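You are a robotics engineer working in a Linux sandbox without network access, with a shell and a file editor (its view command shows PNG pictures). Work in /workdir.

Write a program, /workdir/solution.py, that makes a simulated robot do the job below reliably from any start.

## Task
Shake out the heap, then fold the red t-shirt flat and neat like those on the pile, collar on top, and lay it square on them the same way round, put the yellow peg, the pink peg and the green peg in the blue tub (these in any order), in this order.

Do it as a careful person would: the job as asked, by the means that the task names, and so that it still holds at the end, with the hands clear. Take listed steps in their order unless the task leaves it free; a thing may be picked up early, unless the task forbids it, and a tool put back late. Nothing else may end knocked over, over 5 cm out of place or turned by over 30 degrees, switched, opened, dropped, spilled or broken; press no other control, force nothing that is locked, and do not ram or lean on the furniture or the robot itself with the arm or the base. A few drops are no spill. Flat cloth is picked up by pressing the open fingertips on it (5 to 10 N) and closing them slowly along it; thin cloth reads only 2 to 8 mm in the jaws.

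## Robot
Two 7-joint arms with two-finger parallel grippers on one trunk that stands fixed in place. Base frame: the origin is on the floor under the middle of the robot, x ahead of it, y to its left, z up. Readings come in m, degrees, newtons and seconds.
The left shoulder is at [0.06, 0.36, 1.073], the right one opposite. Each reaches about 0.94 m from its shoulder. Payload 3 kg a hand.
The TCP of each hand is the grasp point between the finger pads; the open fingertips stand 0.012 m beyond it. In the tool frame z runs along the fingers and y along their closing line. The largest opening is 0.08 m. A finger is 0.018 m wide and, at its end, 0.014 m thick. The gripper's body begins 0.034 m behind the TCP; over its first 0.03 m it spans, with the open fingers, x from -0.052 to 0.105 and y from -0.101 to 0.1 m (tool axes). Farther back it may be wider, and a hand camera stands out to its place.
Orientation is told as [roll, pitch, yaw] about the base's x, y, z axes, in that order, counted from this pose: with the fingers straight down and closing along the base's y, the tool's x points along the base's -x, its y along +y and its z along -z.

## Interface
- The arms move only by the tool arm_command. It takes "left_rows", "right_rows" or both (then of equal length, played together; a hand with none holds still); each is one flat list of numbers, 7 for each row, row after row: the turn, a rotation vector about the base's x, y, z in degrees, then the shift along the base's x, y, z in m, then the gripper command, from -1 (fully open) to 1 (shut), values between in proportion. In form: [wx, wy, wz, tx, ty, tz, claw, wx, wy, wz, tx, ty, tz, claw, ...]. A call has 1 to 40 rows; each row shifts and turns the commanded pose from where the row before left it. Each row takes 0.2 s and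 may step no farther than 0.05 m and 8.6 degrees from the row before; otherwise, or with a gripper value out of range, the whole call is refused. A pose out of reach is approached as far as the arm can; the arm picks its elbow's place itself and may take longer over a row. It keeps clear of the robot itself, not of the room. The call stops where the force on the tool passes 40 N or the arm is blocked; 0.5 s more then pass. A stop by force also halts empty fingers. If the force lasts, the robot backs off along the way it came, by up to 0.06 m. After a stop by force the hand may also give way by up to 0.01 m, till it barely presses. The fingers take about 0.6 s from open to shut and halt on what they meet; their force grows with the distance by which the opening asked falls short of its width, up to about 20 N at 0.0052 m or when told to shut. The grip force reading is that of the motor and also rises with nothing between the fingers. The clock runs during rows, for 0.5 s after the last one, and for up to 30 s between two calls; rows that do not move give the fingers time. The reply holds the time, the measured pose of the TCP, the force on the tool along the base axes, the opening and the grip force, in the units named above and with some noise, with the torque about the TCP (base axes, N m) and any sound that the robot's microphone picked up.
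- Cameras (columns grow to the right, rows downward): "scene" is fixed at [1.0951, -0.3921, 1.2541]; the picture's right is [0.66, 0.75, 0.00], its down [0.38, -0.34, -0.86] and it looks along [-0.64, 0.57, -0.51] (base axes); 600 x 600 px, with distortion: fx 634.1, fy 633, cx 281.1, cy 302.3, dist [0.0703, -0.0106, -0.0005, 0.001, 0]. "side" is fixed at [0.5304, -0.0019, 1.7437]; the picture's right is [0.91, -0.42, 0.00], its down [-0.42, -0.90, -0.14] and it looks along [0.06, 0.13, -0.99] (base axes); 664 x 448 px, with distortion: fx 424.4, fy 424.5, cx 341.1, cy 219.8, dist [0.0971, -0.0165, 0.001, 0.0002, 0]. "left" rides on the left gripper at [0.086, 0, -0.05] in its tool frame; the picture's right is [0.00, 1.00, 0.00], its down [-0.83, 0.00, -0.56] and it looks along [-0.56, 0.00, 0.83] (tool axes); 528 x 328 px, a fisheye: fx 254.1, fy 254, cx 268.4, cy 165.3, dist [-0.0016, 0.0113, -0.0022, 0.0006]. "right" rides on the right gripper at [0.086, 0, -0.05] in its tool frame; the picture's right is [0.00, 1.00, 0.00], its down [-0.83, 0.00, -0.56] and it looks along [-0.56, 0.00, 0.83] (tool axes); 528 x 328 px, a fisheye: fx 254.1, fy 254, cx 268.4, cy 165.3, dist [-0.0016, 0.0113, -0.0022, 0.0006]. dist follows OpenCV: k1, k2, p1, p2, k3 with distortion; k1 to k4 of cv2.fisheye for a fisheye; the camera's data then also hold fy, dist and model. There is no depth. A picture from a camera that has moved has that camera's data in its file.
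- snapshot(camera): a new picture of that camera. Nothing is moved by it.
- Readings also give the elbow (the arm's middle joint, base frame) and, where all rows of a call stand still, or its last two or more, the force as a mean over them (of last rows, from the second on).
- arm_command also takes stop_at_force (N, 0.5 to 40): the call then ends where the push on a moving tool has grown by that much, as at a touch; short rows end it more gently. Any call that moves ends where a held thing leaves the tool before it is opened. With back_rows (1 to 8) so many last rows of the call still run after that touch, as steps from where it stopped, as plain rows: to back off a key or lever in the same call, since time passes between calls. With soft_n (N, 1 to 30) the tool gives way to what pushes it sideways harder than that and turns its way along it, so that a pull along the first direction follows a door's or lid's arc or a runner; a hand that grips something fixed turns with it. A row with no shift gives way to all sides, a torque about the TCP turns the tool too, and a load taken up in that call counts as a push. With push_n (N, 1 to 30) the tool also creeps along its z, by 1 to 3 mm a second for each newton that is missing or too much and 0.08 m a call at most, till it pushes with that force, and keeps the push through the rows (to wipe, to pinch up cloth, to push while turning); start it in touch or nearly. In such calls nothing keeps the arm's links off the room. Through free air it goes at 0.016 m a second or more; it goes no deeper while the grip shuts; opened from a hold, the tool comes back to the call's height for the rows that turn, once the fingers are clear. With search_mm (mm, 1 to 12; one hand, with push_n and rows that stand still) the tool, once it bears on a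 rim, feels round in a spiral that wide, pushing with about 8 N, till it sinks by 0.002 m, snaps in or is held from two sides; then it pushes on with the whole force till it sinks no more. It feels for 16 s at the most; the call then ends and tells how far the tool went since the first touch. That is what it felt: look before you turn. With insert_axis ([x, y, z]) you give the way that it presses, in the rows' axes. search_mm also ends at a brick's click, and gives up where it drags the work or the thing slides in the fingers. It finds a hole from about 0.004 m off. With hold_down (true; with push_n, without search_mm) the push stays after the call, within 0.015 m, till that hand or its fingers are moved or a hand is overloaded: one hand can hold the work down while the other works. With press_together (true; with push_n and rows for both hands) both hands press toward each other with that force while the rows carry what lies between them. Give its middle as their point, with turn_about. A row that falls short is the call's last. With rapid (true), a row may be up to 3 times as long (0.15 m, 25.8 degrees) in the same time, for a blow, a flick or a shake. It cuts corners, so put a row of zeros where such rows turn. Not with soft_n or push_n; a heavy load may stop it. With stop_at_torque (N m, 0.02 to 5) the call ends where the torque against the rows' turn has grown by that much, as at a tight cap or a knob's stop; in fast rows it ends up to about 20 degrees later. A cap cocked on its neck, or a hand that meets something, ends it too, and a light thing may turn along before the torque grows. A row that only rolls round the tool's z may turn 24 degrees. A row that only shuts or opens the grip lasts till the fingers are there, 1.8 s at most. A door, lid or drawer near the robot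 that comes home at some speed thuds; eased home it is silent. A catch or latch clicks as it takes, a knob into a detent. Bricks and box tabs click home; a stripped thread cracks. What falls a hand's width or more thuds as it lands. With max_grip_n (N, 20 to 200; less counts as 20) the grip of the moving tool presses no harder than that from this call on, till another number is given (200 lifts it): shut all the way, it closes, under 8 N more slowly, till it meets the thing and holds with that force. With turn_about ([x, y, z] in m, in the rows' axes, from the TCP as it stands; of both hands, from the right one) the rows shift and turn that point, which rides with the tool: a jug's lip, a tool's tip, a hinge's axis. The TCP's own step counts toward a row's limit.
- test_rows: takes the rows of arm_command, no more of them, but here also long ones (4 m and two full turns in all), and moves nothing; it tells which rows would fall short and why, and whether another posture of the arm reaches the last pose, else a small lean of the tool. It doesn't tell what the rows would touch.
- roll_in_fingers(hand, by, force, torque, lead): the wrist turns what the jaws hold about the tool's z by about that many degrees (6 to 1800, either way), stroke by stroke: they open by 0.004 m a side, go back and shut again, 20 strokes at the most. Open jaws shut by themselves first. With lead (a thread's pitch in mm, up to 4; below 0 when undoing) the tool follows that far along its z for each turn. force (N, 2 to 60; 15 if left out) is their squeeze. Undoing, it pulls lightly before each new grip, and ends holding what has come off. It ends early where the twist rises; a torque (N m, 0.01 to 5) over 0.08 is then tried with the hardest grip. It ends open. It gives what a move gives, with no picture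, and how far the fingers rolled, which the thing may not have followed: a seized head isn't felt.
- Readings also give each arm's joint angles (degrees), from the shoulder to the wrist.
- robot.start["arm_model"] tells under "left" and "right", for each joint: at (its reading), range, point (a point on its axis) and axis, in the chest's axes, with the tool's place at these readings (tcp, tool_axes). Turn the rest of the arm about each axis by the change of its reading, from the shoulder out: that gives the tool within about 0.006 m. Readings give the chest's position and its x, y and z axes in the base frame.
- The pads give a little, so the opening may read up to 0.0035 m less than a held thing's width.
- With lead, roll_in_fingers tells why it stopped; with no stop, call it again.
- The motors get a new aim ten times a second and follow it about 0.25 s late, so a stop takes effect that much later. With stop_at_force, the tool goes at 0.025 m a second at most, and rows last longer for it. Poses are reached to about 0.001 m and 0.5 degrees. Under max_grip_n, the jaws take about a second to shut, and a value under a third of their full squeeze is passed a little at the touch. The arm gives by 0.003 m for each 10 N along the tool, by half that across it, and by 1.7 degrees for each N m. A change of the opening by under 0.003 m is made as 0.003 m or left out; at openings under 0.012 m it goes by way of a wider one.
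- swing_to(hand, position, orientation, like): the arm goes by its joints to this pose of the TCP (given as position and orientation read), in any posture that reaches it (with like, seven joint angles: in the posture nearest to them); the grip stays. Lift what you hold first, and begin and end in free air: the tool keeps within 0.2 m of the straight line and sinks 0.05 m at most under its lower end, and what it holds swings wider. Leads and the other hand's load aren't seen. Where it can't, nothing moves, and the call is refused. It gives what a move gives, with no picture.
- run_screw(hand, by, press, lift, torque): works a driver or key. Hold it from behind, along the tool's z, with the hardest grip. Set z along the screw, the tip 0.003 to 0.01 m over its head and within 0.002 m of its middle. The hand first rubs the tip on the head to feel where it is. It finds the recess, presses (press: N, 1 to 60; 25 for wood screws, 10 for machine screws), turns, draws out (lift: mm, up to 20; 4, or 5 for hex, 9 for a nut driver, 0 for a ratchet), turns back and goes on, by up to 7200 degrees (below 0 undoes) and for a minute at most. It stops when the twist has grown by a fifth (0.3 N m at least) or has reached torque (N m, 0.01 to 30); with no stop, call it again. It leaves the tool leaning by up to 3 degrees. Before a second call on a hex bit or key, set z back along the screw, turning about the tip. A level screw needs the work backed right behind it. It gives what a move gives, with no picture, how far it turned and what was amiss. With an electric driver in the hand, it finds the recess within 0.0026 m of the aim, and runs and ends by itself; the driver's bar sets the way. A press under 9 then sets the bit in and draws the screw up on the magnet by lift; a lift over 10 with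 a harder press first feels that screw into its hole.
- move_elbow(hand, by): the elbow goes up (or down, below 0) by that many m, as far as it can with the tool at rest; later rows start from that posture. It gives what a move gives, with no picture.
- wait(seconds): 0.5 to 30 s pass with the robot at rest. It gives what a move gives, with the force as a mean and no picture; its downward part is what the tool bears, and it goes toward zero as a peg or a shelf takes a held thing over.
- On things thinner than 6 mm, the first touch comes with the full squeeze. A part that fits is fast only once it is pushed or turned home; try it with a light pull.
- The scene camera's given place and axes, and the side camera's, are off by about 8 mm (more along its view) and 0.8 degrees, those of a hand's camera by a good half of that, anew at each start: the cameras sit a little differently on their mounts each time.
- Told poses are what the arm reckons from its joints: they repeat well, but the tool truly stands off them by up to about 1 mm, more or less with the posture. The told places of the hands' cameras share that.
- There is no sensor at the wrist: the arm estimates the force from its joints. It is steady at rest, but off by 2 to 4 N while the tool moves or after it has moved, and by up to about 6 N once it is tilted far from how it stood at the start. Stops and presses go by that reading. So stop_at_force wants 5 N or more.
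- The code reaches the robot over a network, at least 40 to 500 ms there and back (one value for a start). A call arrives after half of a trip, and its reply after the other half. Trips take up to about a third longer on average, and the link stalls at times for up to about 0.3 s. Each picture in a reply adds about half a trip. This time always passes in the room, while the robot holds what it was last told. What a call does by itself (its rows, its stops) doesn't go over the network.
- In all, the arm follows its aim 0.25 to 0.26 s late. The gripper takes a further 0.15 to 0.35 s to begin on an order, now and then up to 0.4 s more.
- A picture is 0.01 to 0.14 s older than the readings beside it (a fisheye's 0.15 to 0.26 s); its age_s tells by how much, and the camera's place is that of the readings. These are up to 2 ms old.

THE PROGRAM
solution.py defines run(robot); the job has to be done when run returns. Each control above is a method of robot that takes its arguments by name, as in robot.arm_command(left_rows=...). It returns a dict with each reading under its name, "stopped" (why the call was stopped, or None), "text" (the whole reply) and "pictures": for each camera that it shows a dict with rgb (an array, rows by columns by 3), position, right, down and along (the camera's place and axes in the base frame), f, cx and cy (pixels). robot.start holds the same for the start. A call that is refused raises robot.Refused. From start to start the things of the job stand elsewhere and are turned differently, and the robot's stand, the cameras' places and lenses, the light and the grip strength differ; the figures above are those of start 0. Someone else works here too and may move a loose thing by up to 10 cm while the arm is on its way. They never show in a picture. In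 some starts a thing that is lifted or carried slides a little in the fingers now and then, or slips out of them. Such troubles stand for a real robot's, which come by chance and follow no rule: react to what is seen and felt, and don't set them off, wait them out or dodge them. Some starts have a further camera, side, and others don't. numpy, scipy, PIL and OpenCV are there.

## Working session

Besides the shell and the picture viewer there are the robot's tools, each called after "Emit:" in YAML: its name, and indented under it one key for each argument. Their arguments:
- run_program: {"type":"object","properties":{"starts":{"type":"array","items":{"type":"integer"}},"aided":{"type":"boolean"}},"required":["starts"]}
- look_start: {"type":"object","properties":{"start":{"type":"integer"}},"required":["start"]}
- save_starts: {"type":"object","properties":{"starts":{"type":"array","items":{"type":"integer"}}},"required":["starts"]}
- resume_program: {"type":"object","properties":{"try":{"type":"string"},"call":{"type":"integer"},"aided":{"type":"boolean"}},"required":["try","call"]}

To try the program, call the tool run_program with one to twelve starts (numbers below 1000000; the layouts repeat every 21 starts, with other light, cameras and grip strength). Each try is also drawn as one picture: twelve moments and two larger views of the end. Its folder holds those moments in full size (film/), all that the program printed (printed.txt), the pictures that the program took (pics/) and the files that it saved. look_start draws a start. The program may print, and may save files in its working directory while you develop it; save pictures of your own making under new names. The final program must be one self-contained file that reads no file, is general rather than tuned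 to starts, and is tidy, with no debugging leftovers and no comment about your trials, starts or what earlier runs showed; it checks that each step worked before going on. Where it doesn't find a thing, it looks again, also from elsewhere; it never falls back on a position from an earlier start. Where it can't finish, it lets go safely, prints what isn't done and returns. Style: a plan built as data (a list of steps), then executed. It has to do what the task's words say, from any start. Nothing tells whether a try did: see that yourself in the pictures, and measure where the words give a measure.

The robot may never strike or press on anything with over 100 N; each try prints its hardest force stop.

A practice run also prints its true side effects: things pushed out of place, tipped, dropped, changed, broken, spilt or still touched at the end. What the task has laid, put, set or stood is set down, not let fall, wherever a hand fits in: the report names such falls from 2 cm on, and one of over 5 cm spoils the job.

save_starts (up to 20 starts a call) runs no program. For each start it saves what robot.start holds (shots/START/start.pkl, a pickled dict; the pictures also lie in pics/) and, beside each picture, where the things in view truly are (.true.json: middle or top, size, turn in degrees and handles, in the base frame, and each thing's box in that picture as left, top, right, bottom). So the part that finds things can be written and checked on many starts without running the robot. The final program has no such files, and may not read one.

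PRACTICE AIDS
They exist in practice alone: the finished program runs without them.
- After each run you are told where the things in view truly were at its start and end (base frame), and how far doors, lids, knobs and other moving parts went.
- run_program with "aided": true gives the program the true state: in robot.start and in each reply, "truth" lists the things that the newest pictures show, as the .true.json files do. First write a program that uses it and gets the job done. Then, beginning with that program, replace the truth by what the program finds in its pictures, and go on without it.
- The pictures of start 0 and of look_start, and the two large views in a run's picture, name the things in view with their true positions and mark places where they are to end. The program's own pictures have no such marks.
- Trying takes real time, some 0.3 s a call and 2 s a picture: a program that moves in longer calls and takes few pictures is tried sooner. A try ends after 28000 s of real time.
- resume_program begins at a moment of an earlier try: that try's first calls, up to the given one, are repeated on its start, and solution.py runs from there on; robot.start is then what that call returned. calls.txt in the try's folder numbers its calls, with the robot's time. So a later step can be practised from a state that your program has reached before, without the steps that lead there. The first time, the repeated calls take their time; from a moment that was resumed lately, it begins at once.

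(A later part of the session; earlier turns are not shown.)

```bash
cd /workdir; cat src/e_station.py src/h_pegs.py src/z_plan.py
```

```text
# ------------------------------------------------------------------- station

EDGE_ROUNDING = 0.007            # the flat top begins this far behind the edge that is seen
USUAL_TABLE_TOP = 0.74           # good enough to look by, until the top has been felt
BASKET_HEIGHT, TUB_HEIGHT, PILE_HEIGHT, STACK_HEIGHT = 0.09, 0.05, 0.042, 0.075
TUB_SIZE, PILE_SIZE = np.array([0.14, 0.12]), np.array([0.229, 0.189])


class Station:
    """The robot at its table: what it has seen there, and how it keeps clear of it."""

    def __init__(self, robot):
        self.robot, self.arms = robot, Arms(robot)
        self.top = USUAL_TABLE_TOP
        self.edge = None
        self.lane = None             # right and left bound of the free stretch round the heap
        self.things = {}             # name: (map, height)
        self.heights = np.zeros(MAP_XY.shape[:2], np.float32)
        self.views = []              # those of the last look,
        self.shirt = None            # and the map of the shirt in them
        self.holds = {}              # hand: its yaw when the cloth that it holds runs along y to the other hand
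        self.pile = self.home = None  # where the pile is, and where it belongs
        self.under_shirt = None      # the pile's place less the shirt's, once that lies on it

    @property
    def mid(self):
        return float(np.mean(self.lane))

    # -- looking

    def view(self, camera):
        picture = self.robot.snapshot(camera=camera)["pictures"][camera]
        in_the_way = [self.arms.balls(h, self.arms.pose(h)) for h in HANDS if h != camera]
        return View(picture, self.arms.frame, np.vstack(in_the_way))

    def lookout(self, hand):
        return self.arms.leaning(hand, (self.edge + 0.16, self.mid + 0.2 * SIDE[hand]), self.top + 0.43, -90 * SIDE[hand])

    def aside(self, hand):
        return pose((self.edge + 0.03, self.mid + 0.36 * SIDE[hand]), self.top + 0.38, -60 * SIDE[hand])

    def look(self, hands=HANDS):
        """Look at the lane from its sides."""
        self.arms.move({h: self.lookout(h) for h in hands}, speed=0.24, gaps=dict.fromkeys(hands, FULL_GAP), rest=1)
        self.views = [self.view(h) for h in hands]
        self.shirt = shirt_map(self.views, self.top + 0.006)
        dump('look', self, self.shirt)  #dev

    def look_over(self, hand, xy, yaw, height=0.36):
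        """Look down on a place with one hand."""
        p = self.arms.leaning(hand, np.asarray(xy) - 0.3 * height * towards(yaw), self.top + height, yaw)
        self.arms.move({hand: p}, rest=1)
        self.views = [self.view(hand)]
        dump('over', self)  #dev
        return self.views

    # -- keeping clear

    def chart(self, name, mask, height):
        self.things[name] = mask, height
        self.heights = self.heights_without()

    def unchart(self, name):
        self.things.pop(name, None)
        self.heights = self.heights_without()

    def heights_without(self, *left_out):
        return np.max([grown(m, 0.012) * np.float32(h) for name, (m, h) in self.things.items() if name not in left_out], axis=0)

    def free(self, xy):
        """Whether these places are on the bare table."""
        return (sample(self.heights, xy) == 0) & (np.asarray(xy)[..., 0] > self.edge + 0.012)

    def clears(self, p, heights=None):
        """Whether the hand's body is above the table and the things on it at these poses."""
        under = p[..., None, :3] + UNDERSIDE @ np.swapaxes(tool_axes(p), -1, -2)
        return (under[..., 2] > self.top + sample(self.heights if heights is None else heights, under) + 0.004).all(axis=-1)

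    def leaves_room(self, hand, p):
        """Whether the hand can come down to this pose with the other arm where it is."""
        other = {OTHER[hand]: self.arms.pose(OTHER[hand])}
        return all(self.arms.room_between({hand: shifted(p, dz=dz), **other}) > 0.03 for dz in (0.0, 0.07, 0.14))

    def grasp_poses(self, hand, xy, z, axis, slack, most_roll):
        """Poses, best first with their costs, that close across the axis give or take slack degrees."""
        off, flip, pitch, roll = np.array(list(itertools.product(
            range(-slack, slack + 1, 15), (0, 180), (0, -10, 10, -18, 18, -24), range(-most_roll, most_roll + 1, 4)))).T
        yaw = self.arms.unwound(hand, xy, axis + off + flip)
        poses = pose(np.broadcast_to(xy, (len(yaw), 2)), z, yaw, towards(yaw) * pitch[:, None] + towards(yaw + 90) * roll[:, None])
        costs = abs(off) / 45 + abs(pitch) / 20 + (roll / 5) ** 2 + abs(yaw + 60 * SIDE[hand]) / 120
        best = {}
        for i in sorted(np.flatnonzero(self.arms.reaches(hand, poses) & self.clears(poses)), key=costs.__getitem__):
            best.setdefault(yaw[i], (costs[i], poses[i]))
        return list(best.values())

    # -- survey

    def find_table(self):
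        arms = self.arms
        arms.frame = 0.0
        arms.move({h: pose((0.42, 0.22 * SIDE[h]), self.top + 0.46, 0.0) for h in HANDS},
                  gaps=dict.fromkeys(HANDS, FULL_GAP), rest=1)
        self.views = [self.view(h) for h in HANDS]
        dump('first', self)  #dev
        arms.frame, edge = near_edge(self.views, self.top)
        self.edge = edge + EDGE_ROUNDING
        heap = shirt_map([View(view.picture, arms.frame) for view in self.views], self.top + 0.02)
        if area(heap) < 0.005:
            heap = shirt_map([self.view("scene")], self.top + 0.03)
        if area(heap) < 0.005:
            raise Trouble("the red t-shirt is not to be seen")
        self.lane = middle(heap)[1] + np.array([-0.3, 0.3])
        note('TABLE', arms.frame, self.edge, self.lane)  #dev

    def find_lane(self):
        """Chart what stands to either side of the shirt, as the hand above that side sees its top."""
        self.arms.move({h: pose((self.edge + 0.03, self.mid + 0.27 * SIDE[h]), self.top + 0.44, 0.0) for h in HANDS},
                       gaps=dict.fromkeys(HANDS, FULL_GAP), rest=1)
        self.views = [self.view(h) for h in HANDS]
        self.shirt = shirt_map(self.views, self.top + 0.006)
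        if area(self.shirt) < 0.005:
            raise Trouble("the red t-shirt is not to be seen")
        self.chart_sides(*self.views)
        dump('lane', self, self.shirt)  #dev
        note('LANE', self.lane, self.lane[1] - self.lane[0])  #dev

    def chart_sides(self, left, right):
        on_table = (MAP_XY[..., 0] > self.edge + 0.02) & (MAP_XY[..., 0] < self.edge + 0.5)
        pale = common_part([right], self.top + BASKET_HEIGHT, pale_pixels)
        low = common_part([left], self.top + 0.045, lambda view: view.colour("green") | view.colour("blue"))
        found = {"basket": (ndimage.binary_fill_holes(closed(pale & on_table & (MAP_XY[..., 1] < self.mid), 0.03)), BASKET_HEIGHT + 0.008, 0.02),
                 "low things": (closed(low & on_table, 0.006), TUB_HEIGHT, 0.015)}
        covered = grown(self.shirt, 0.03) & (self.heights > 0)
        self.things = {name: (mask & covered, height) for name, (mask, height) in self.things.items()}
        for name, (mask, height, least) in found.items():
            self.chart(name, opened(mask, least) | self.things.get(name, [False])[0], height)
        taken = MAP_Y[np.any([mask[MAP_X < self.edge + 0.36] for mask, _ in self.things.values()], axis=(0, 1))]
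        self.lane = np.array([taken[taken < self.mid].max(initial=self.mid - 0.3),
                              taken[taken > self.mid].min(initial=self.mid + 0.3)])

    def feel_top(self):
        arms = self.arms
        places = MAP_XY[~grown(self.shirt | (self.heights > 0), 0.11) & (MAP_XY[..., 0] > self.edge + 0.03)]
        xy = places[np.linalg.norm(places - (self.edge, self.mid - 0.1), axis=1).argmin()]
        p = arms.leaning("right", xy, self.top + TIP + 0.025, 90.0)
        arms.move({"right": [shifted(p, dz=0.12), p]}, gaps={"right": 0.02})
        if arms.feel("right", shifted(p, dz=-0.06), speed=0.009) < 0.003:
            raise Trouble("the table's top was not felt")
        self.top = arms.pose("right")[2] - TIP
        note('TOP', self.top)  #dev
        arms.move({"right": shifted(p, dz=0.12)})


def survey(station):
    station.find_table()
    station.find_lane()
    station.feel_top()


# ---------------------------------------------------------------------- pegs

# Where each peg goes: how far along the tub from its middle, and how much higher than it lay on the table.
PEGS = {"yellow": (0.02, 0.008), "pink": (-0.02, 0.008), "green": (0.0, 0.024)}
PEG_HEIGHT = 0.018
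PEG_GAP = 0.04                   # the jaws' opening on the way down to a peg


def nearest_hand(station, xy):
    return min(HANDS, key=lambda h: np.linalg.norm(xy - station.arms.shoulder(h)[:2]))


def tub_in(station, views):
    """Middle and heading of the tub's long side, or None; charts it."""
    blue = footprint(views, station.top + 0.002, station.top + TUB_HEIGHT,
                     lambda view: ndimage.binary_fill_holes(view.colour("blue")))
    mask = largest(opened(blue, 0.025))
    if not 0.75 < area(mask) / TUB_SIZE.prod() < 1.25:
        return None
    centre, angle, size = rectangle(mask, 0.0)
    note('TUB', centre, angle, size, truth('blue tub', station))  #dev
    station.chart("tub", mask, TUB_HEIGHT)
    return centre, angle if size[0] > size[1] else angle + 90


def peg_in(station, views, colour):
    """The map of this peg, or None."""
    z = station.top + 0.6 * PEG_HEIGHT
    cloth = grown(opened(common_part(views, z, lambda view: shirt_pixels(view) | view.colour("green")), 0.022), 0.025)
    mask = common_part(views, z, lambda view: view.colour(colour)) & (MAP_XY[..., 0] > station.edge - 0.03)
    found = [m for m in pieces(grown(mask, 0.004)) if 0.0008 < area(m) < 0.006 and cloth[m].mean() < 0.6]
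    return max((m for m in found if 0.04 < rectangle(m, 0.0)[2].max() < 0.13), key=area, default=None)


def pegs_in(station, views, colours):
    """The map of those of these pegs that show."""
    pegs = [peg_in(station, views, colour) for colour in colours]
    return np.any([np.zeros(MAP_XY.shape[:2], bool), *(peg for peg in pegs if peg is not None)], axis=0)


def look_for(station, hand, finder, what, near, yaw=None, height=0.33):
    """Look at a place, then from other sides of it, till the finder gives something."""
    for *shift, higher in ((0, 0, 0), (0, 0.12, 0.1), (0, -0.15, 0.1), (0.1, 0, 0.1)):
        found = finder(station.look_over(hand, np.add(near, shift), -90 * SIDE[hand] if yaw is None else yaw, height + higher))
        if found is not None:
            return found
    raise Trouble(f"the {what} is not to be seen")


def peg_grasp(station, hand, peg, others):
    """The pose that takes a peg across its middle, or as near to that as its neighbours allow."""
    centre, axis, _ = rectangle(peg, long_axis(peg))
    room = signed_distance(others | (station.heights > 0) & ~grown(peg, 0.004))
    options = []
    for along in (0.0, -0.01, 0.01, -0.02, 0.02, -0.028, 0.028):
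        xy = centre + along * towards(axis)
        fingers = xy + np.outer((-1, 1), towards(axis + 90)) * (PEG_GAP / 2 + 0.007)
        crowding = max(0.0, 0.016 - sample(room, fingers).min())
        options += [(cost + 30 * abs(along) + 200 * crowding, p)
                    for cost, p in station.grasp_poses(hand, xy, station.top + TIP + 0.005, axis, 15, 12)]
    if not options:
        raise Trouble("no hand fits round the peg")
    return min(options, key=lambda option: option[0])[1]


def pick_peg(station, hand, colour, peg):
    """Take the peg, aiming again from close above it; returns the pose and how far off its middle that is."""
    arms, top = station.arms, station.top
    crowd = pegs_in(station, station.views, set(PEGS) - {colour})
    p = peg_grasp(station, hand, peg, crowd)
    for _ in range(3):
        arms.move({hand: at_height(p, top + 0.14)}, rest=1)
        station.views = [station.view(hand)]
        dump('hover', station)  #dev
        peg = peg_in(station, station.views, colour)
        if peg is None:
            raise Trouble("it has gone from where it lay")
        aimed, p = p, peg_grasp(station, hand, peg, crowd)
        if np.linalg.norm(p[:2] - aimed[:2]) < 0.015:
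            break
    arms.move({hand: [at_height(p, top + 0.11), shifted(p, dz=0.025)]}, gaps={hand: PEG_GAP}, speed=0.12)
    if arms.feel(hand, p) > 0.006:
        raise Trouble("the fingers met something on the way down")
    arms.jaws({hand: 0.0})
    if arms.opening(hand) < 0.006:
        raise Trouble("the fingers closed on nothing")
    return p, (p[:2] - rectangle(peg, 0.0)[0]) @ towards(p[3])


def lower_peg(station, hand, grasp, off_middle, tub, spot):
    """Set the held peg down across the tub, so far along it and above its floor as spot says."""
    arms, top, (centre, angle) = station.arms, station.top, tub
    yaw = arms.unwound(hand, centre, wrap(angle + 90, -70 * SIDE[hand], 180))
    p = pose(centre + spot[0] * towards(angle) + off_middle * towards(yaw), grasp[2] + spot[1], yaw,
             turn(yaw - grasp[3])[:2, :2] @ grasp[4:])
    while not station.clears(p):
        p[2] += 0.002
    way = [at_height(grasp, top + 0.09), at_height(p, top + 0.09), at_height(p, top + 0.073)]
    arms.move({hand: way}, speed=0.12)
    if arms.opening(hand) < 0.006:
        raise Trouble("it slipped out of the fingers")
    if arms.feel(hand, p) > 0.028:
        arms.move({hand: [way[1], way[0], shifted(grasp, dz=0.004)]}, speed=0.1)
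        raise Trouble("it met the tub's rim")
    arms.jaws({hand: arms.opening(hand) + 0.009})


def shows_in_tub(station, tub, colour):
    inside = (np.abs((MAP_XY - tub[0]) @ turn(tub[1])[:2, :2]) < TUB_SIZE / 2 - 0.004).all(axis=-1)
    return area(inside & common_part(station.views, station.top + 0.025, lambda view: view.colour(colour))) > 0.0001


def put_peg(station, colour):
    arms = station.arms
    tub = np.array([station.edge + 0.12, station.lane[1] + 0.08]), 0.0
    hand = nearest_hand(station, tub[0])
    arms.move({OTHER[hand]: station.aside(OTHER[hand]), hand: at_height(arms.pose(hand), station.top + 0.33)},
              gaps={hand: FULL_GAP})
    for _ in range(7):
        tub = look_for(station, hand, lambda views: tub_in(station, views), "tub", tub[0] + (0.0, 0.05))
        peg = peg_in(station, station.views, colour)
        if shows_in_tub(station, tub, colour) and (peg is None or np.linalg.norm(middle(peg) - tub[0]) < 0.05):
            return
        if peg is None:
            peg = look_for(station, hand, lambda views: peg_in(station, views, colour), colour + " peg", tub[0] + (0.0, 0.15))
        note('PEG', colour, rectangle(peg, long_axis(peg)), truth(colour + ' peg', station))  #dev
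        if np.linalg.norm(middle(peg) - tub[0]) < 0.045:
            return
        try:
            lower_peg(station, hand, *pick_peg(station, hand, colour, peg), tub, PEGS[colour])
        except Trouble as trouble:
            print(f"The {colour} peg needs another go: {trouble}")
            arms.jaws({hand: min(arms.opening(hand) + 0.012, PEG_GAP)})
        arms.move({hand: at_height(arms.pose(hand), station.top + 0.12)})
        arms.gap[hand] = FULL_GAP
    raise Trouble(f"the {colour} peg is not in the tub")


# ---------------------------------------------------------------------- plan

# needs tells from the last look whether the shirt is as the step wants it; that checks the step before.
Step = collections.namedtuple("Step", "name act needs", defaults=[None])

PLAN = [
    Step("find the table and the heap", survey),
    Step("shake out the heap", shake_out),
    Step("lay a shoulder of the shirt bare", bare_shoulder, needs=open_hem),
    Step("spread the shirt out", spread, needs=far_shoulder),
    Step("smooth it with its chest up", face_up, needs=near_side),
    Step("fold its sides under", fold_sides, needs=fold_line),
    Step("fold it in half", fold_in_half, needs=strip_shape),
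    Step("bring the pile within reach", fetch_pile, needs=is_packet),
    Step("lay the shirt on the pile", stack, needs=is_packet),
    Step("slide the pile back to its place", return_pile),
    *(Step(f"put the {colour} peg in the tub", functools.partial(put_peg, colour=colour)) for colour in PEGS),
]
MOST_SETBACKS = 8
MOST_GOES = 2                    # at a step that needs something, before the shirt is shaken out anew


def step_to_resume(station, index, goes):
    """After a setback: let go, look, and find the latest step up to this one that can be begun."""
    if station.lane is not None:
        let_go(station)
    if PLAN[index].needs:
        station.look()
    while PLAN[index].needs and (goes[index] >= MOST_GOES or not PLAN[index].needs(station)):
        index -= 1
    return index


def run(robot):
    robot = Spy(robot)  #dev
    station, goes = Station(robot), collections.Counter()
    index, setbacks, troubled = 0, 0, False
    while index < len(PLAN) and setbacks <= MOST_SETBACKS:
        try:
            if troubled:
                index, troubled = step_to_resume(station, index, goes), False
            step = PLAN[index]
            note('STEP', step.name, robot.t)  #dev
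            if step.needs is None:
                goes.clear()
            elif not step.needs(station):
                raise Trouble("the shirt does not lie as this step needs")
            goes[index] += 1
            step.act(station)
            index += 1
        except (Trouble, robot.Refused) as trouble:
            print(f"Setback at '{PLAN[index].name}': {trouble}")
            note('SETBACK', PLAN[index].name, trouble)  #dev
            setbacks, troubled = setbacks + 1, True
    with contextlib.suppress(Trouble, robot.Refused):
        if station.lane is not None:
            let_go(station)
    print("Not done: " + "; ".join(step.name for step in PLAN[index:]) if index < len(PLAN) else "Done.")
    shot(station, 'end')  #dev
```

```bash
cd /workdir; cat src/f_cloth.py
```

```text
# -------------------------------------------------------------- holding cloth

LEAST_CLOTH = 0.001              # the jaws read more than this while they hold cloth
CLAMP_SPAN = 0.095               # between the hands when both pinch the same fold


def holds_cloth(station, hand):
    return station.arms.gap[hand] == 0 and station.arms.opening(hand) > LEAST_CLOTH


def check_holds(station, hands):
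    for hand in hands:
        if not holds_cloth(station, hand):
            raise Trouble(f"the {hand} hand has no cloth")


def pinch(station, poses, gap, push=7):
    """Press the open fingertips on the cloth and close them along it."""
    arms = station.arms
    arms.move({h: [shifted(p, dz=0.12), shifted(p, dz=0.03), shifted(p, dz=0.012)] for h, p in poses.items()},
              speed=(0.24, 0.2, 0.06), gaps=dict.fromkeys(poses, gap))
    arms.move(poses, speed=0.012, stop_at_force=6)
    if arms.jaws(dict.fromkeys(poses, 0.0), wait_rows=4, push_n=push):
        arms.jaws(dict.fromkeys(poses, 0.0))
    check_holds(station, poses)


def pinch_ends(station, grasps, gap, push=7):
    """Pinch at each hand's pose; the heading beside it is that in which the cloth runs from there."""
    pinch(station, {h: p for h, (p, _) in grasps.items()}, gap, push)
    station.holds.update({h: p[3] + wrap(-inward - 90 * SIDE[h]) for h, (p, inward) in grasps.items()})


def cloth_grasps(station, hand, xy, axis, gap, slack):
    """Costs and poses, best first, that pinch across the axis with both fingertips on the bare table's cloth."""
    return [(cost, p) for cost, p in station.grasp_poses(hand, xy, station.top + TIP, axis, slack, 8)
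            if station.free(xy + np.outer((-1, 1), towards(p[3] + 90)) * gap / 2).all()]


def take(station, hand, score, gap=0.06, inward=None):
    """Pinch the shirt at the end that scores highest of those that the hand can get at."""
    usable = largest(station.shirt & station.free(MAP_XY))
    ends = outline(usable) if usable.any() else []
    while len(ends):
        end = ends[score(ends).argmax()]
        into = heading(middle(usable & (np.linalg.norm(MAP_XY - end, axis=2) < 0.05)) - end)
        runs = into if inward is None else inward
        for _, p in cloth_grasps(station, hand, end + 0.022 * towards(into), runs, gap, 90):
            if station.leaves_room(hand, p):
                note('TAKE', hand, p, runs, end)  #dev
                return pinch_ends(station, {hand: (p, runs)}, gap)
        ends = ends[np.linalg.norm(ends - end, axis=1) > 0.02]
    raise Trouble(f"the {hand} hand can't get at the shirt")


def nearness(place):
    return lambda ends: -np.linalg.norm(ends - place, axis=1)


def release(station, hands):
    arms = station.arms
    arms.jaws({h: max(arms.gap[h], 0.04) for h in hands})
    arms.move({h: shifted(arms.pose(h), dz=0.1 * (arms.pose(h)[2] < station.top + 0.25)) for h in hands}, speed=0.15)


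def holding(station, hand, xy, height, facing=0.0):
    """The pose in which a hand holds its end of the cloth over this place, clear of what stands there."""
    arms = station.arms
    yaw = arms.yaw_within_range(hand, xy, station.holds[hand] + facing)
    height = max(height, sample(station.heights, [xy])[0] + 0.03)
    for rise, tilt in itertools.product((0.0, 0.015, 0.03, 0.06), (0, 10, 20, 30)):
        p = arms.leaning(hand, xy, station.top + height + rise, yaw,
                         least=np.clip(50 * (height - 0.2), 0, 25), besides=-tilt * towards(yaw))
        if station.clears(p):
            break
    return p


def abreast(station, centre, width, height, facing=0.0):
    """Both hands with the cloth between them, on a line at right angles to the heading facing."""
    return {h: holding(station, h, centre + towards(facing + 90 * SIDE[h]) * width / 2, height, facing) for h in HANDS}


def astride(station, centre, facing, height, roll=0.0, most_lean=70.0):
    """Both hands close together on one fold, splayed so that the arms have room; None if they can't be."""
    arms, options = station.arms, {h: [] for h in HANDS}
    for hand, splay in itertools.product(HANDS, range(4, 27, 2)):
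        outward = towards(facing + 90 * SIDE[hand])
        p = arms.leaning(hand, centre + outward * CLAMP_SPAN / 2, station.top + height, facing - 90 * SIDE[hand],
                         least=roll, besides=-outward * splay, out=facing)
        lean = p[4:] @ towards(facing)
        if lean < most_lean + 0.1 and arms.reaches(hand, p) and station.clears(p):
            options[hand].append(((splay - 16) ** 2 / 20 + lean / 2, p))
    best, least = None, np.inf
    for (cost, left), (more, right) in sorted(itertools.product(*options.values()), key=lambda o: o[0][0] + o[1][0]):
        if cost + more < least:
            room = arms.room_between({"left": left, "right": right})
            if room > -0.003 and cost + more + 300 * max(0.008 - room, 0) < least:
                best, least = {"left": left, "right": right}, cost + more + 300 * max(0.008 - room, 0)
    return best


def carry(station, pairs, speed):
    """Move both hands, which hold the cloth, through these pairs of poses."""
    if None in pairs:
        raise Trouble("the hands can't go there together")
    station.arms.move({h: [pair[h] for pair in pairs] for h in HANDS}, speed=speed)
    check_holds(station, HANDS)


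def hang(station, drop, slack):
    """Lift the cloth, which then hangs down by drop, draw it taut and shake it; returns the hands' distance."""
    arms, centre, height = station.arms, np.array([station.edge + 0.12, station.mid]), drop + 0.13
    width = max(np.linalg.norm(arms.pose("left")[:3] - arms.pose("right")[:3]) - 0.02, 0.26)
    carry(station, [{h: shifted(arms.pose(h), dz=0.08) for h in HANDS}, abreast(station, centre, width, height)], 0.2)
    arms.move({h: shifted(arms.pose(h), dy=SIDE[h] * (0.62 - width) / 2) for h in HANDS}, speed=0.025, stop_at_force=5)
    width = arms.pose("left")[1] - arms.pose("right")[1] - slack
    carry(station, [abreast(station, centre, width, height)], 0.1)
    arms.shake(HANDS, strokes=2, depth=0.085)
    note('HANG', width, _spy[0].own())  #dev
    return width


def let_go(station):
    """Lay down whatever the hands hold, well on the table, and lift them clear."""
    arms, place = station.arms, np.array([station.edge + 0.17, station.mid])
    holders = [h for h in HANDS if holds_cloth(station, h)]
    for hand in set(HANDS) - set(holders):
        with contextlib.suppress(Trouble):
            release(station, [hand])
            arms.move({hand: station.aside(hand)})
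    with contextlib.suppress(Trouble):
        if len(holders) == 1:
            arms.move({h: [shifted(arms.pose(h), dz=0.1), holding(station, h, place, 0.58), holding(station, h, place, 0.09)]
                       for h in holders}, speed=0.18)
        elif holders:
            way = np.append(place, station.top + 0.11) - (arms.pose("left") + arms.pose("right"))[:3] / 2
            arms.move({h: [shifted(arms.pose(h), *way[:2], max(way[2], 0.0)), shifted(arms.pose(h), *way)] for h in holders}, speed=0.15)
    for hand in holders:
        with contextlib.suppress(Trouble):
            release(station, [hand])


# ------------------------------------------------------ shaking out, spreading

SLANT, BACK_SLANT = -8, 20       # the hands' line is turned so far as they lay the shirt away from or towards the robot
DIAGONAL = 38                    # between the shirt's middle line and that from a cuff to the hem's other corner


def print_on(station, level=0.01):
    """The map of the print on the shirt's chest, as far as it shows."""
    return common_part(station.views, station.top + level, lambda view: view.colour("yellow")) & grown(station.shirt, 0.02)


def trail(station, hand):
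    """Shake the shirt from one hand and draw it out over the table; the other hand takes its far end."""
    arms, other = station.arms, OTHER[hand]

    def over(x, y, height):
        return holding(station, hand, (station.edge + x, station.mid + SIDE[hand] * y), height)

    arms.move({hand: [shifted(arms.pose(hand), dz=0.12), over(0.14, -0.1, 0.62)], other: [station.aside(other)] * 2})
    check_holds(station, [hand])
    arms.shake([hand])
    arms.move({hand: [over(0.14, -0.13, 0.52), over(0.12, 0.2, 0.18), over(0.11, 0.27, 0.16)]}, speed=0.2)
    check_holds(station, [hand])
    station.look([other])
    take(station, other, lambda ends: -SIDE[hand] * ends[:, 1])


def put_down(station, hand):
    low = holding(station, hand, (station.edge + 0.12, station.mid + SIDE[hand] * 0.17), 0.06)
    if station.leaves_room(hand, low):
        station.arms.move({hand: low})
    release(station, [hand])


def lay_across(station, free):
    """Lay the shirt down from the two ends held; the hand named lets go and looks."""
    width = hang(station, 0.33, slack=0.03)
    y = station.mid - np.clip(np.ptp(station.lane) / 2 - 0.055 - (width - 0.06) / 2, -0.05, 0.0)
    carry(station, [abreast(station, np.array([station.edge + x, y + aside]), width - less, height, SLANT) for x, aside, height, less in
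                    ((0.02, 0.02, 0.32, 0.0), (0.08, 0.02, 0.24, 0.0), (0.28, 0.0, 0.12, 0.02), (0.31, 0.0, 0.08, 0.06))], 0.16)
    release(station, [free])
    station.look([free])


def open_hem(station):
    """The lie of the hem's right corner, if the shirt lies open from its cuffs; or None."""
    if area(station.shirt) < 0.08:
        return None
    lie = Lie.of(station.shirt, 180 + SLANT, 32)
    return lie.part("hem", -1, least=0.75) and lie.part("hem", 1, least=0.75)


def near_sleeve(station):
    """The nearer hand and the lie of the near sleeve, if the shirt lies open from a cuff and the hem; or None."""
    if area(station.shirt) < 0.06:
        return None
    lies = {h: Lie.of(station.shirt, SLANT + SIDE[h] * DIAGONAL, 20) for h in HANDS}
    hand = max(HANDS, key=lambda h: lies[h].agreement())
    sleeve = lies[hand].part("sleeve", SIDE[hand], least=0.74)
    return sleeve and (hand, sleeve)


def keep_end(station, hand):
    """See to it that this hand alone holds the shirt, by the end on its side."""
    if not holds_cloth(station, hand):
        take(station, hand, lambda ends: SIDE[hand] * ends[:, 1] + 0.5 * ends[:, 0], 0.05)
        station.arms.move({hand: holding(station, hand, station.arms.pose(hand)[:2], 0.06)}, speed=0.12)
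    if holds_cloth(station, OTHER[hand]):
        release(station, [OTHER[hand]])


def shake_out(station):
    """Hang the shirt from one far end after another, till it hangs open from its cuffs."""
    clear_lane(station)
    centre, free = middle(station.shirt), "left"
    station.arms.move({"left": station.aside("left")})
    take(station, "right", lambda ends: -nearness(centre)(ends) - 2 * np.maximum(ends[:, 0] - station.edge - 0.26, 0))
    trail(station, "right")
    put_down(station, "right")
    trail(station, "left")
    for _ in range(8):
        lay_across(station, free)
        if open_hem(station):
            return
        hand, sleeve = near_sleeve(station) or (None, None)
        if sleeve:
            keep_end(station, OTHER[hand])
            take(station, hand, nearness(sleeve.place(CUFF[0], (CUFF[1] + 0.02) * SIDE[hand])), 0.05, sleeve.down - 90 * SIDE[hand])
        else:
            release(station, [OTHER[free]])
            station.arms.move({"right": station.aside("right")})
            take(station, "left", lambda ends: -ends[:, 0])
            trail(station, "left")
        free = "right" if sleeve else "left"
    raise Trouble("the shirt does not hang open")


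def bare_shoulder(station):
    """Change from the right cuff to the hem, and lay the shirt towards the robot: its free shoulder then lies on top."""
    hem = open_hem(station)
    keep_end(station, "left")
    take(station, "right", nearness(hem.place(LENGTH + 0.03, HALF_WIDTH + 0.03)), 0.04, hem.down + 180 + DIAGONAL)
    width = hang(station, 0.33, slack=0.03)
    end = np.array([station.edge + 0.025, station.lane[1] - 0.02 - 0.47 * width])
    carry(station, [abreast(station, end + d * towards(BACK_SLANT), width - less, height, BACK_SLANT) for d, height, less in
                    ((0.29, 0.4, 0.0), (0.29, 0.32, 0.0), (0.22, 0.23, 0.0), (0.04, 0.09, 0.01), (0.0, 0.04, 0.02))], 0.16)
    release(station, ["left"])
    station.look(["left"])


def far_shoulder(station):
    """The lie of the far shoulder, if it lies smooth and the right hand has the hem; or None."""
    if area(station.shirt) < 0.05 or not holds_cloth(station, "right"):
        return None
    lie = Lie.of(station.shirt, BACK_SLANT - 90 - DIAGONAL, 24)
    return lie.part("sleeve", 1) and lie.part("shoulder", 1)


def lay_by_side(station, shoulder, side):
    """With a corner of the hem in the right hand, take the shoulder of that side too, and lay the shirt away from the robot."""
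    poses = [p for _, p in cloth_grasps(station, "left", shoulder.place(0.058, 0.136 * side), shoulder.down, 0.04, 90)
             if station.leaves_room("left", p)]
    if not poses:
        raise Trouble("the left hand can't get at the shoulder")
    note('TAKE shoulder', poses[0])  #dev
    pinch_ends(station, {"left": (poses[0], shoulder.down)}, 0.04)
    width, room = hang(station, 0.39, slack=0.012), signed_distance(station.heights > 0)
    if width < 0.29:
        raise Trouble("the shirt hangs twisted")

    def roominess(y):
        lie = Lie(None, (station.edge + 0.225, y), -90)
        collar, hem = sample(room, lie.place((0.035, LENGTH - 0.018), (-STRIP_WIDTH / 2,) * 2))
        return min(collar, hem - 0.015, sample(room, lie.place(*PATTERN.T)).min() + 0.04, 0.055) + 0.05 * y

    y = max(station.mid + np.arange(0.15, 0.3, 0.005), key=roominess) - (LENGTH - 0.016) + width / 2
    note('LAY', y, width, station.lane)  #dev
    carry(station, [abreast(station, np.array([station.edge + x, y]), width, height)
                    for x, height in ((-0.04, 0.46), (-0.04, 0.39), (0.13, 0.25), (0.295, 0.085), (0.345, 0.03))], 0.16)
    release(station, HANDS)
    station.look()


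def spread(station):
    lay_by_side(station, far_shoulder(station), 1)


def near_side(station):
    """The lies of the near shoulder and of the hem (or None), if that sleeve is smooth and the collar to the left; or None."""
    if area(station.shirt) < 0.06:
        return None
    lie = Lie.of(station.shirt, -90, 28)
    sleeve = lie.part("sleeve", -1)
    return (lie.part("shoulder", -1) or sleeve, lie.part("hem", -1)) if sleeve and abs(sleeve.down + 90) < 35 else None


def face_up(station):
    """Turn the shirt over by its near side, till it lies smooth with its chest up."""
    for _ in range(3):
        lies = near_side(station)
        if lies is None or fold_line(station):
            return
        shoulder, hem = lies
        take(station, "right", nearness((hem or shoulder).place(LENGTH + 0.1, -HALF_WIDTH - 0.1)), 0.04, shoulder.down + 180)
        lay_by_side(station, shoulder, -1)


# ------------------------------------------------------------------- folding

PRINT_DOWN = 0.15                # the print's middle, under the collar
STRIP_WIDTH, STRIP_SKEW = 0.174, 25.0
STRIP_TAPER = 0.014              # it is made narrower at the collar, where it widens again as it hangs
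STRIP_SIZE = np.array([0.435, STRIP_WIDTH + 0.004])
TOP_HALF = 0.234                 # from the collar to the fold across the chest
# The hands' way as they lay a packet down: how far beyond its middle, and how high.
PACKET_WAY = ((0.125, 0.27), (0.125, 0.23), (0.015, 0.131), (-0.02, 0.091), (-0.05, 0.06), (-0.065, 0.045), (-0.08, 0.03))


def fold_line(station):
    """The hands' grasps at the ends of the near fold line, if the shirt lies smooth with its chest up; or None."""
    chest, grasps = print_on(station), {}
    shoulder, hem = area(chest) > 0.001 and near_side(station) or (None, None)
    if hem is None:
        return None
    ends = shoulder.place(0.015, (STRIP_TAPER - STRIP_WIDTH) / 2), hem.place(LENGTH, -STRIP_WIDTH / 2)
    line = ends[1] - ends[0]
    print_at = (middle(chest) - ends[0]) @ turn(heading(line))[:2, :2]
    note('FLAT', area(chest), np.linalg.norm(line), heading(line), print_at)  #dev
    if not 0.385 < np.linalg.norm(line) < 0.43 or (np.abs(print_at - (0.128, 0.073)) > (0.02, 0.028)).any():
        return None
    for hand, end, inward in zip(HANDS, ends, heading(line) + np.array([0, 180])):
        options = [(cost + 80 * depth, p) for depth in (0.018, 0.028, 0.04)
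                   for cost, p in cloth_grasps(station, hand, end + depth * towards(inward), inward, 0.045, 15)]
        if not options:
            return None
        grasps[hand] = min(options, key=lambda option: option[0])[1], inward
    return grasps


def strip_place(station):
    """The middle of a skewed strip that lies clear of things, and that both hands can pinch across."""
    room = signed_distance(station.heights > 0)
    places = [np.array([station.edge + x, station.mid + y, 90 - STRIP_SKEW]) for x in (0.17, 0.185) for y in np.arange(-0.05, 0.051, 0.01)]
    for at in sorted(places, key=lambda at: 0.05 * np.hypot(at[0] - station.edge, at[1] - station.mid)
                     - min(sample(room, rim_points(at, STRIP_SIZE)).min(), 0.012)):
        if astride(station, at[:2] + (0.008, 0.0), at[2], TIP + 0.006, most_lean=0):
            return at[:2]
    raise Trouble("there is no place for the folded shirt")


def fold_sides(station):
    """Lift the shirt along one fold line, so that this side falls under, and lay it down over the other."""
    grasps, centre, facing = fold_line(station), strip_place(station), -STRIP_SKEW
    note('FOLD', grasps, centre)  #dev
    pinch_ends(station, grasps, 0.045, push=9)
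    width = hang(station, 0.34, slack=0.012)
    onward = -towards(facing)
    crease, rest = centre - onward * (STRIP_WIDTH / 2 + 0.002), STRIP_WIDTH - 0.007
    way = ((0.18, 0.42), (0.16, 0.34), (0.0, rest + 0.015), (-0.03, rest + 0.01), (0.01, rest - 0.005),
           (rest / 2 - 0.01, rest / 2 + 0.02), (rest - 0.03, 0.045), (rest - 0.01, 0.03))
    pairs = [abreast(station, crease + onward * d, width, height, facing) for d, height in way]
    for pair, (d, height) in zip(pairs, way):
        pair["left"][:3] -= STRIP_TAPER * np.append(onward * (np.clip(d / rest, 0, 1) - 0.5), min(height / rest, 1))
    carry(station, pairs, [0.2] + [0.12] * 7)
    release(station, HANDS)
    station.look()


def folded_shape(station, level, about, print_at):
    """Middle, heading (near about) and size of the shirt, if it fills a rectangle with the print so far from its middle."""
    shirt, chest = shirt_map(station.views, station.top + level), print_on(station, level)
    if area(chest) < 0.0015 or area(shirt) < 0.02:
        return None
    centre, angle, size = rectangle(shirt, about)
    off = (middle(chest) - centre) @ turn(angle)[:2, :2] - (print_at, 0.0)
    note('SHAPE', centre, angle, size, 'fill', round(area(shirt) / size.prod(), 3), 'print', off, round(area(chest), 4))  #dev
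    return (centre, angle, size) if area(shirt) / size.prod() > 0.82 and (np.abs(off) < (0.035, 0.021)).all() else None


def strip_shape(station):
    shape = folded_shape(station, 0.01, 90 - STRIP_SKEW, STRIP_SIZE[0] / 2 - PRINT_DOWN)
    return shape if shape and (np.abs(shape[2] - STRIP_SIZE) < (0.035, 0.022)).all() else None


def packet_shape(station, level, about):
    shape = folded_shape(station, level + 0.018, about, -0.02)
    return shape if shape and (np.abs(shape[2] - PILE_SIZE) < 0.025).all() else None


def packet_way(station, centre, facing, level=0.0):
    """The pairs of poses that lay a packet down with its middle here and its collar to the heading facing."""
    return [astride(station, centre + d * towards(facing), facing, level + height) for d, height in PACKET_WAY]


def fold_grasp(station, fold, facing, level, roll):
    return astride(station, fold, facing, level + TIP + 0.006, roll, most_lean=roll + 2.5)


def lift_packet(station, fold, facing, level, gap, roll, goal):
    """Pinch the shirt with both hands across this place, lift it so that it hangs doubled, and bring it to a goal."""
    arms, poses = station.arms, fold_grasp(station, fold, facing, level, roll)
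    if poses is None:
        raise Trouble("both hands can't get at the fold")
    note('ASTRIDE', poses, arms.room_between(poses))  #dev
    arms.move({h: shifted(p, *(0.03 * towards(facing + 90 * SIDE[h]) - (0.04, 0.0)), 0.2) for h, p in poses.items()},
              gaps=dict.fromkeys(HANDS, gap))
    pinch(station, poses, gap, push=11)
    clear = np.array([max(fold[0], station.edge + 0.16), fold[1]])
    turning = [astride(station, clear + (goal[0] - clear) * k ** 2, facing + (goal[1] - facing) * min(1.5 * k, 1), goal[2])
               for k in (0.0, 0.22, 0.44, 0.67)]
    carry(station, [{h: shifted(p, dz=0.1) for h, p in poses.items()}, *turning], 0.12)
    shot(station, 'hang')  #dev


def lay_packet(station, way):
    carry(station, way, [0.12] + [0.1] * (len(way) - 1))
    release(station, HANDS)


def fold_in_half(station):
    """Lift the strip across its middle, and lay it down at the near right with the collar half on top."""
    centre, collar, size = strip_shape(station)
    first = max(min(station.lane[1] - 0.125, 0.11) - 0.235, station.lane[0] + 0.115)
    for y in np.arange(first, station.mid + 0.01, 0.01):
        place = np.array([station.edge + 0.138, y])
        way = packet_way(station, place, 0.0)
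        if None not in way and fold_grasp(station, place - (0.095, 0.012), 0.0, 0.0, 4.0):
            break
    else:
        raise Trouble("there is no room to lay it down")
    note('PACKET PLACE', place)  #dev
    lift_packet(station, centre + towards(collar) * (size[0] / 2 - TOP_HALF), collar, 0.0, 0.07, 0.0, (place + (0.1, 0.0), 0.0, 0.295))
    lay_packet(station, way)
    station.look()
```

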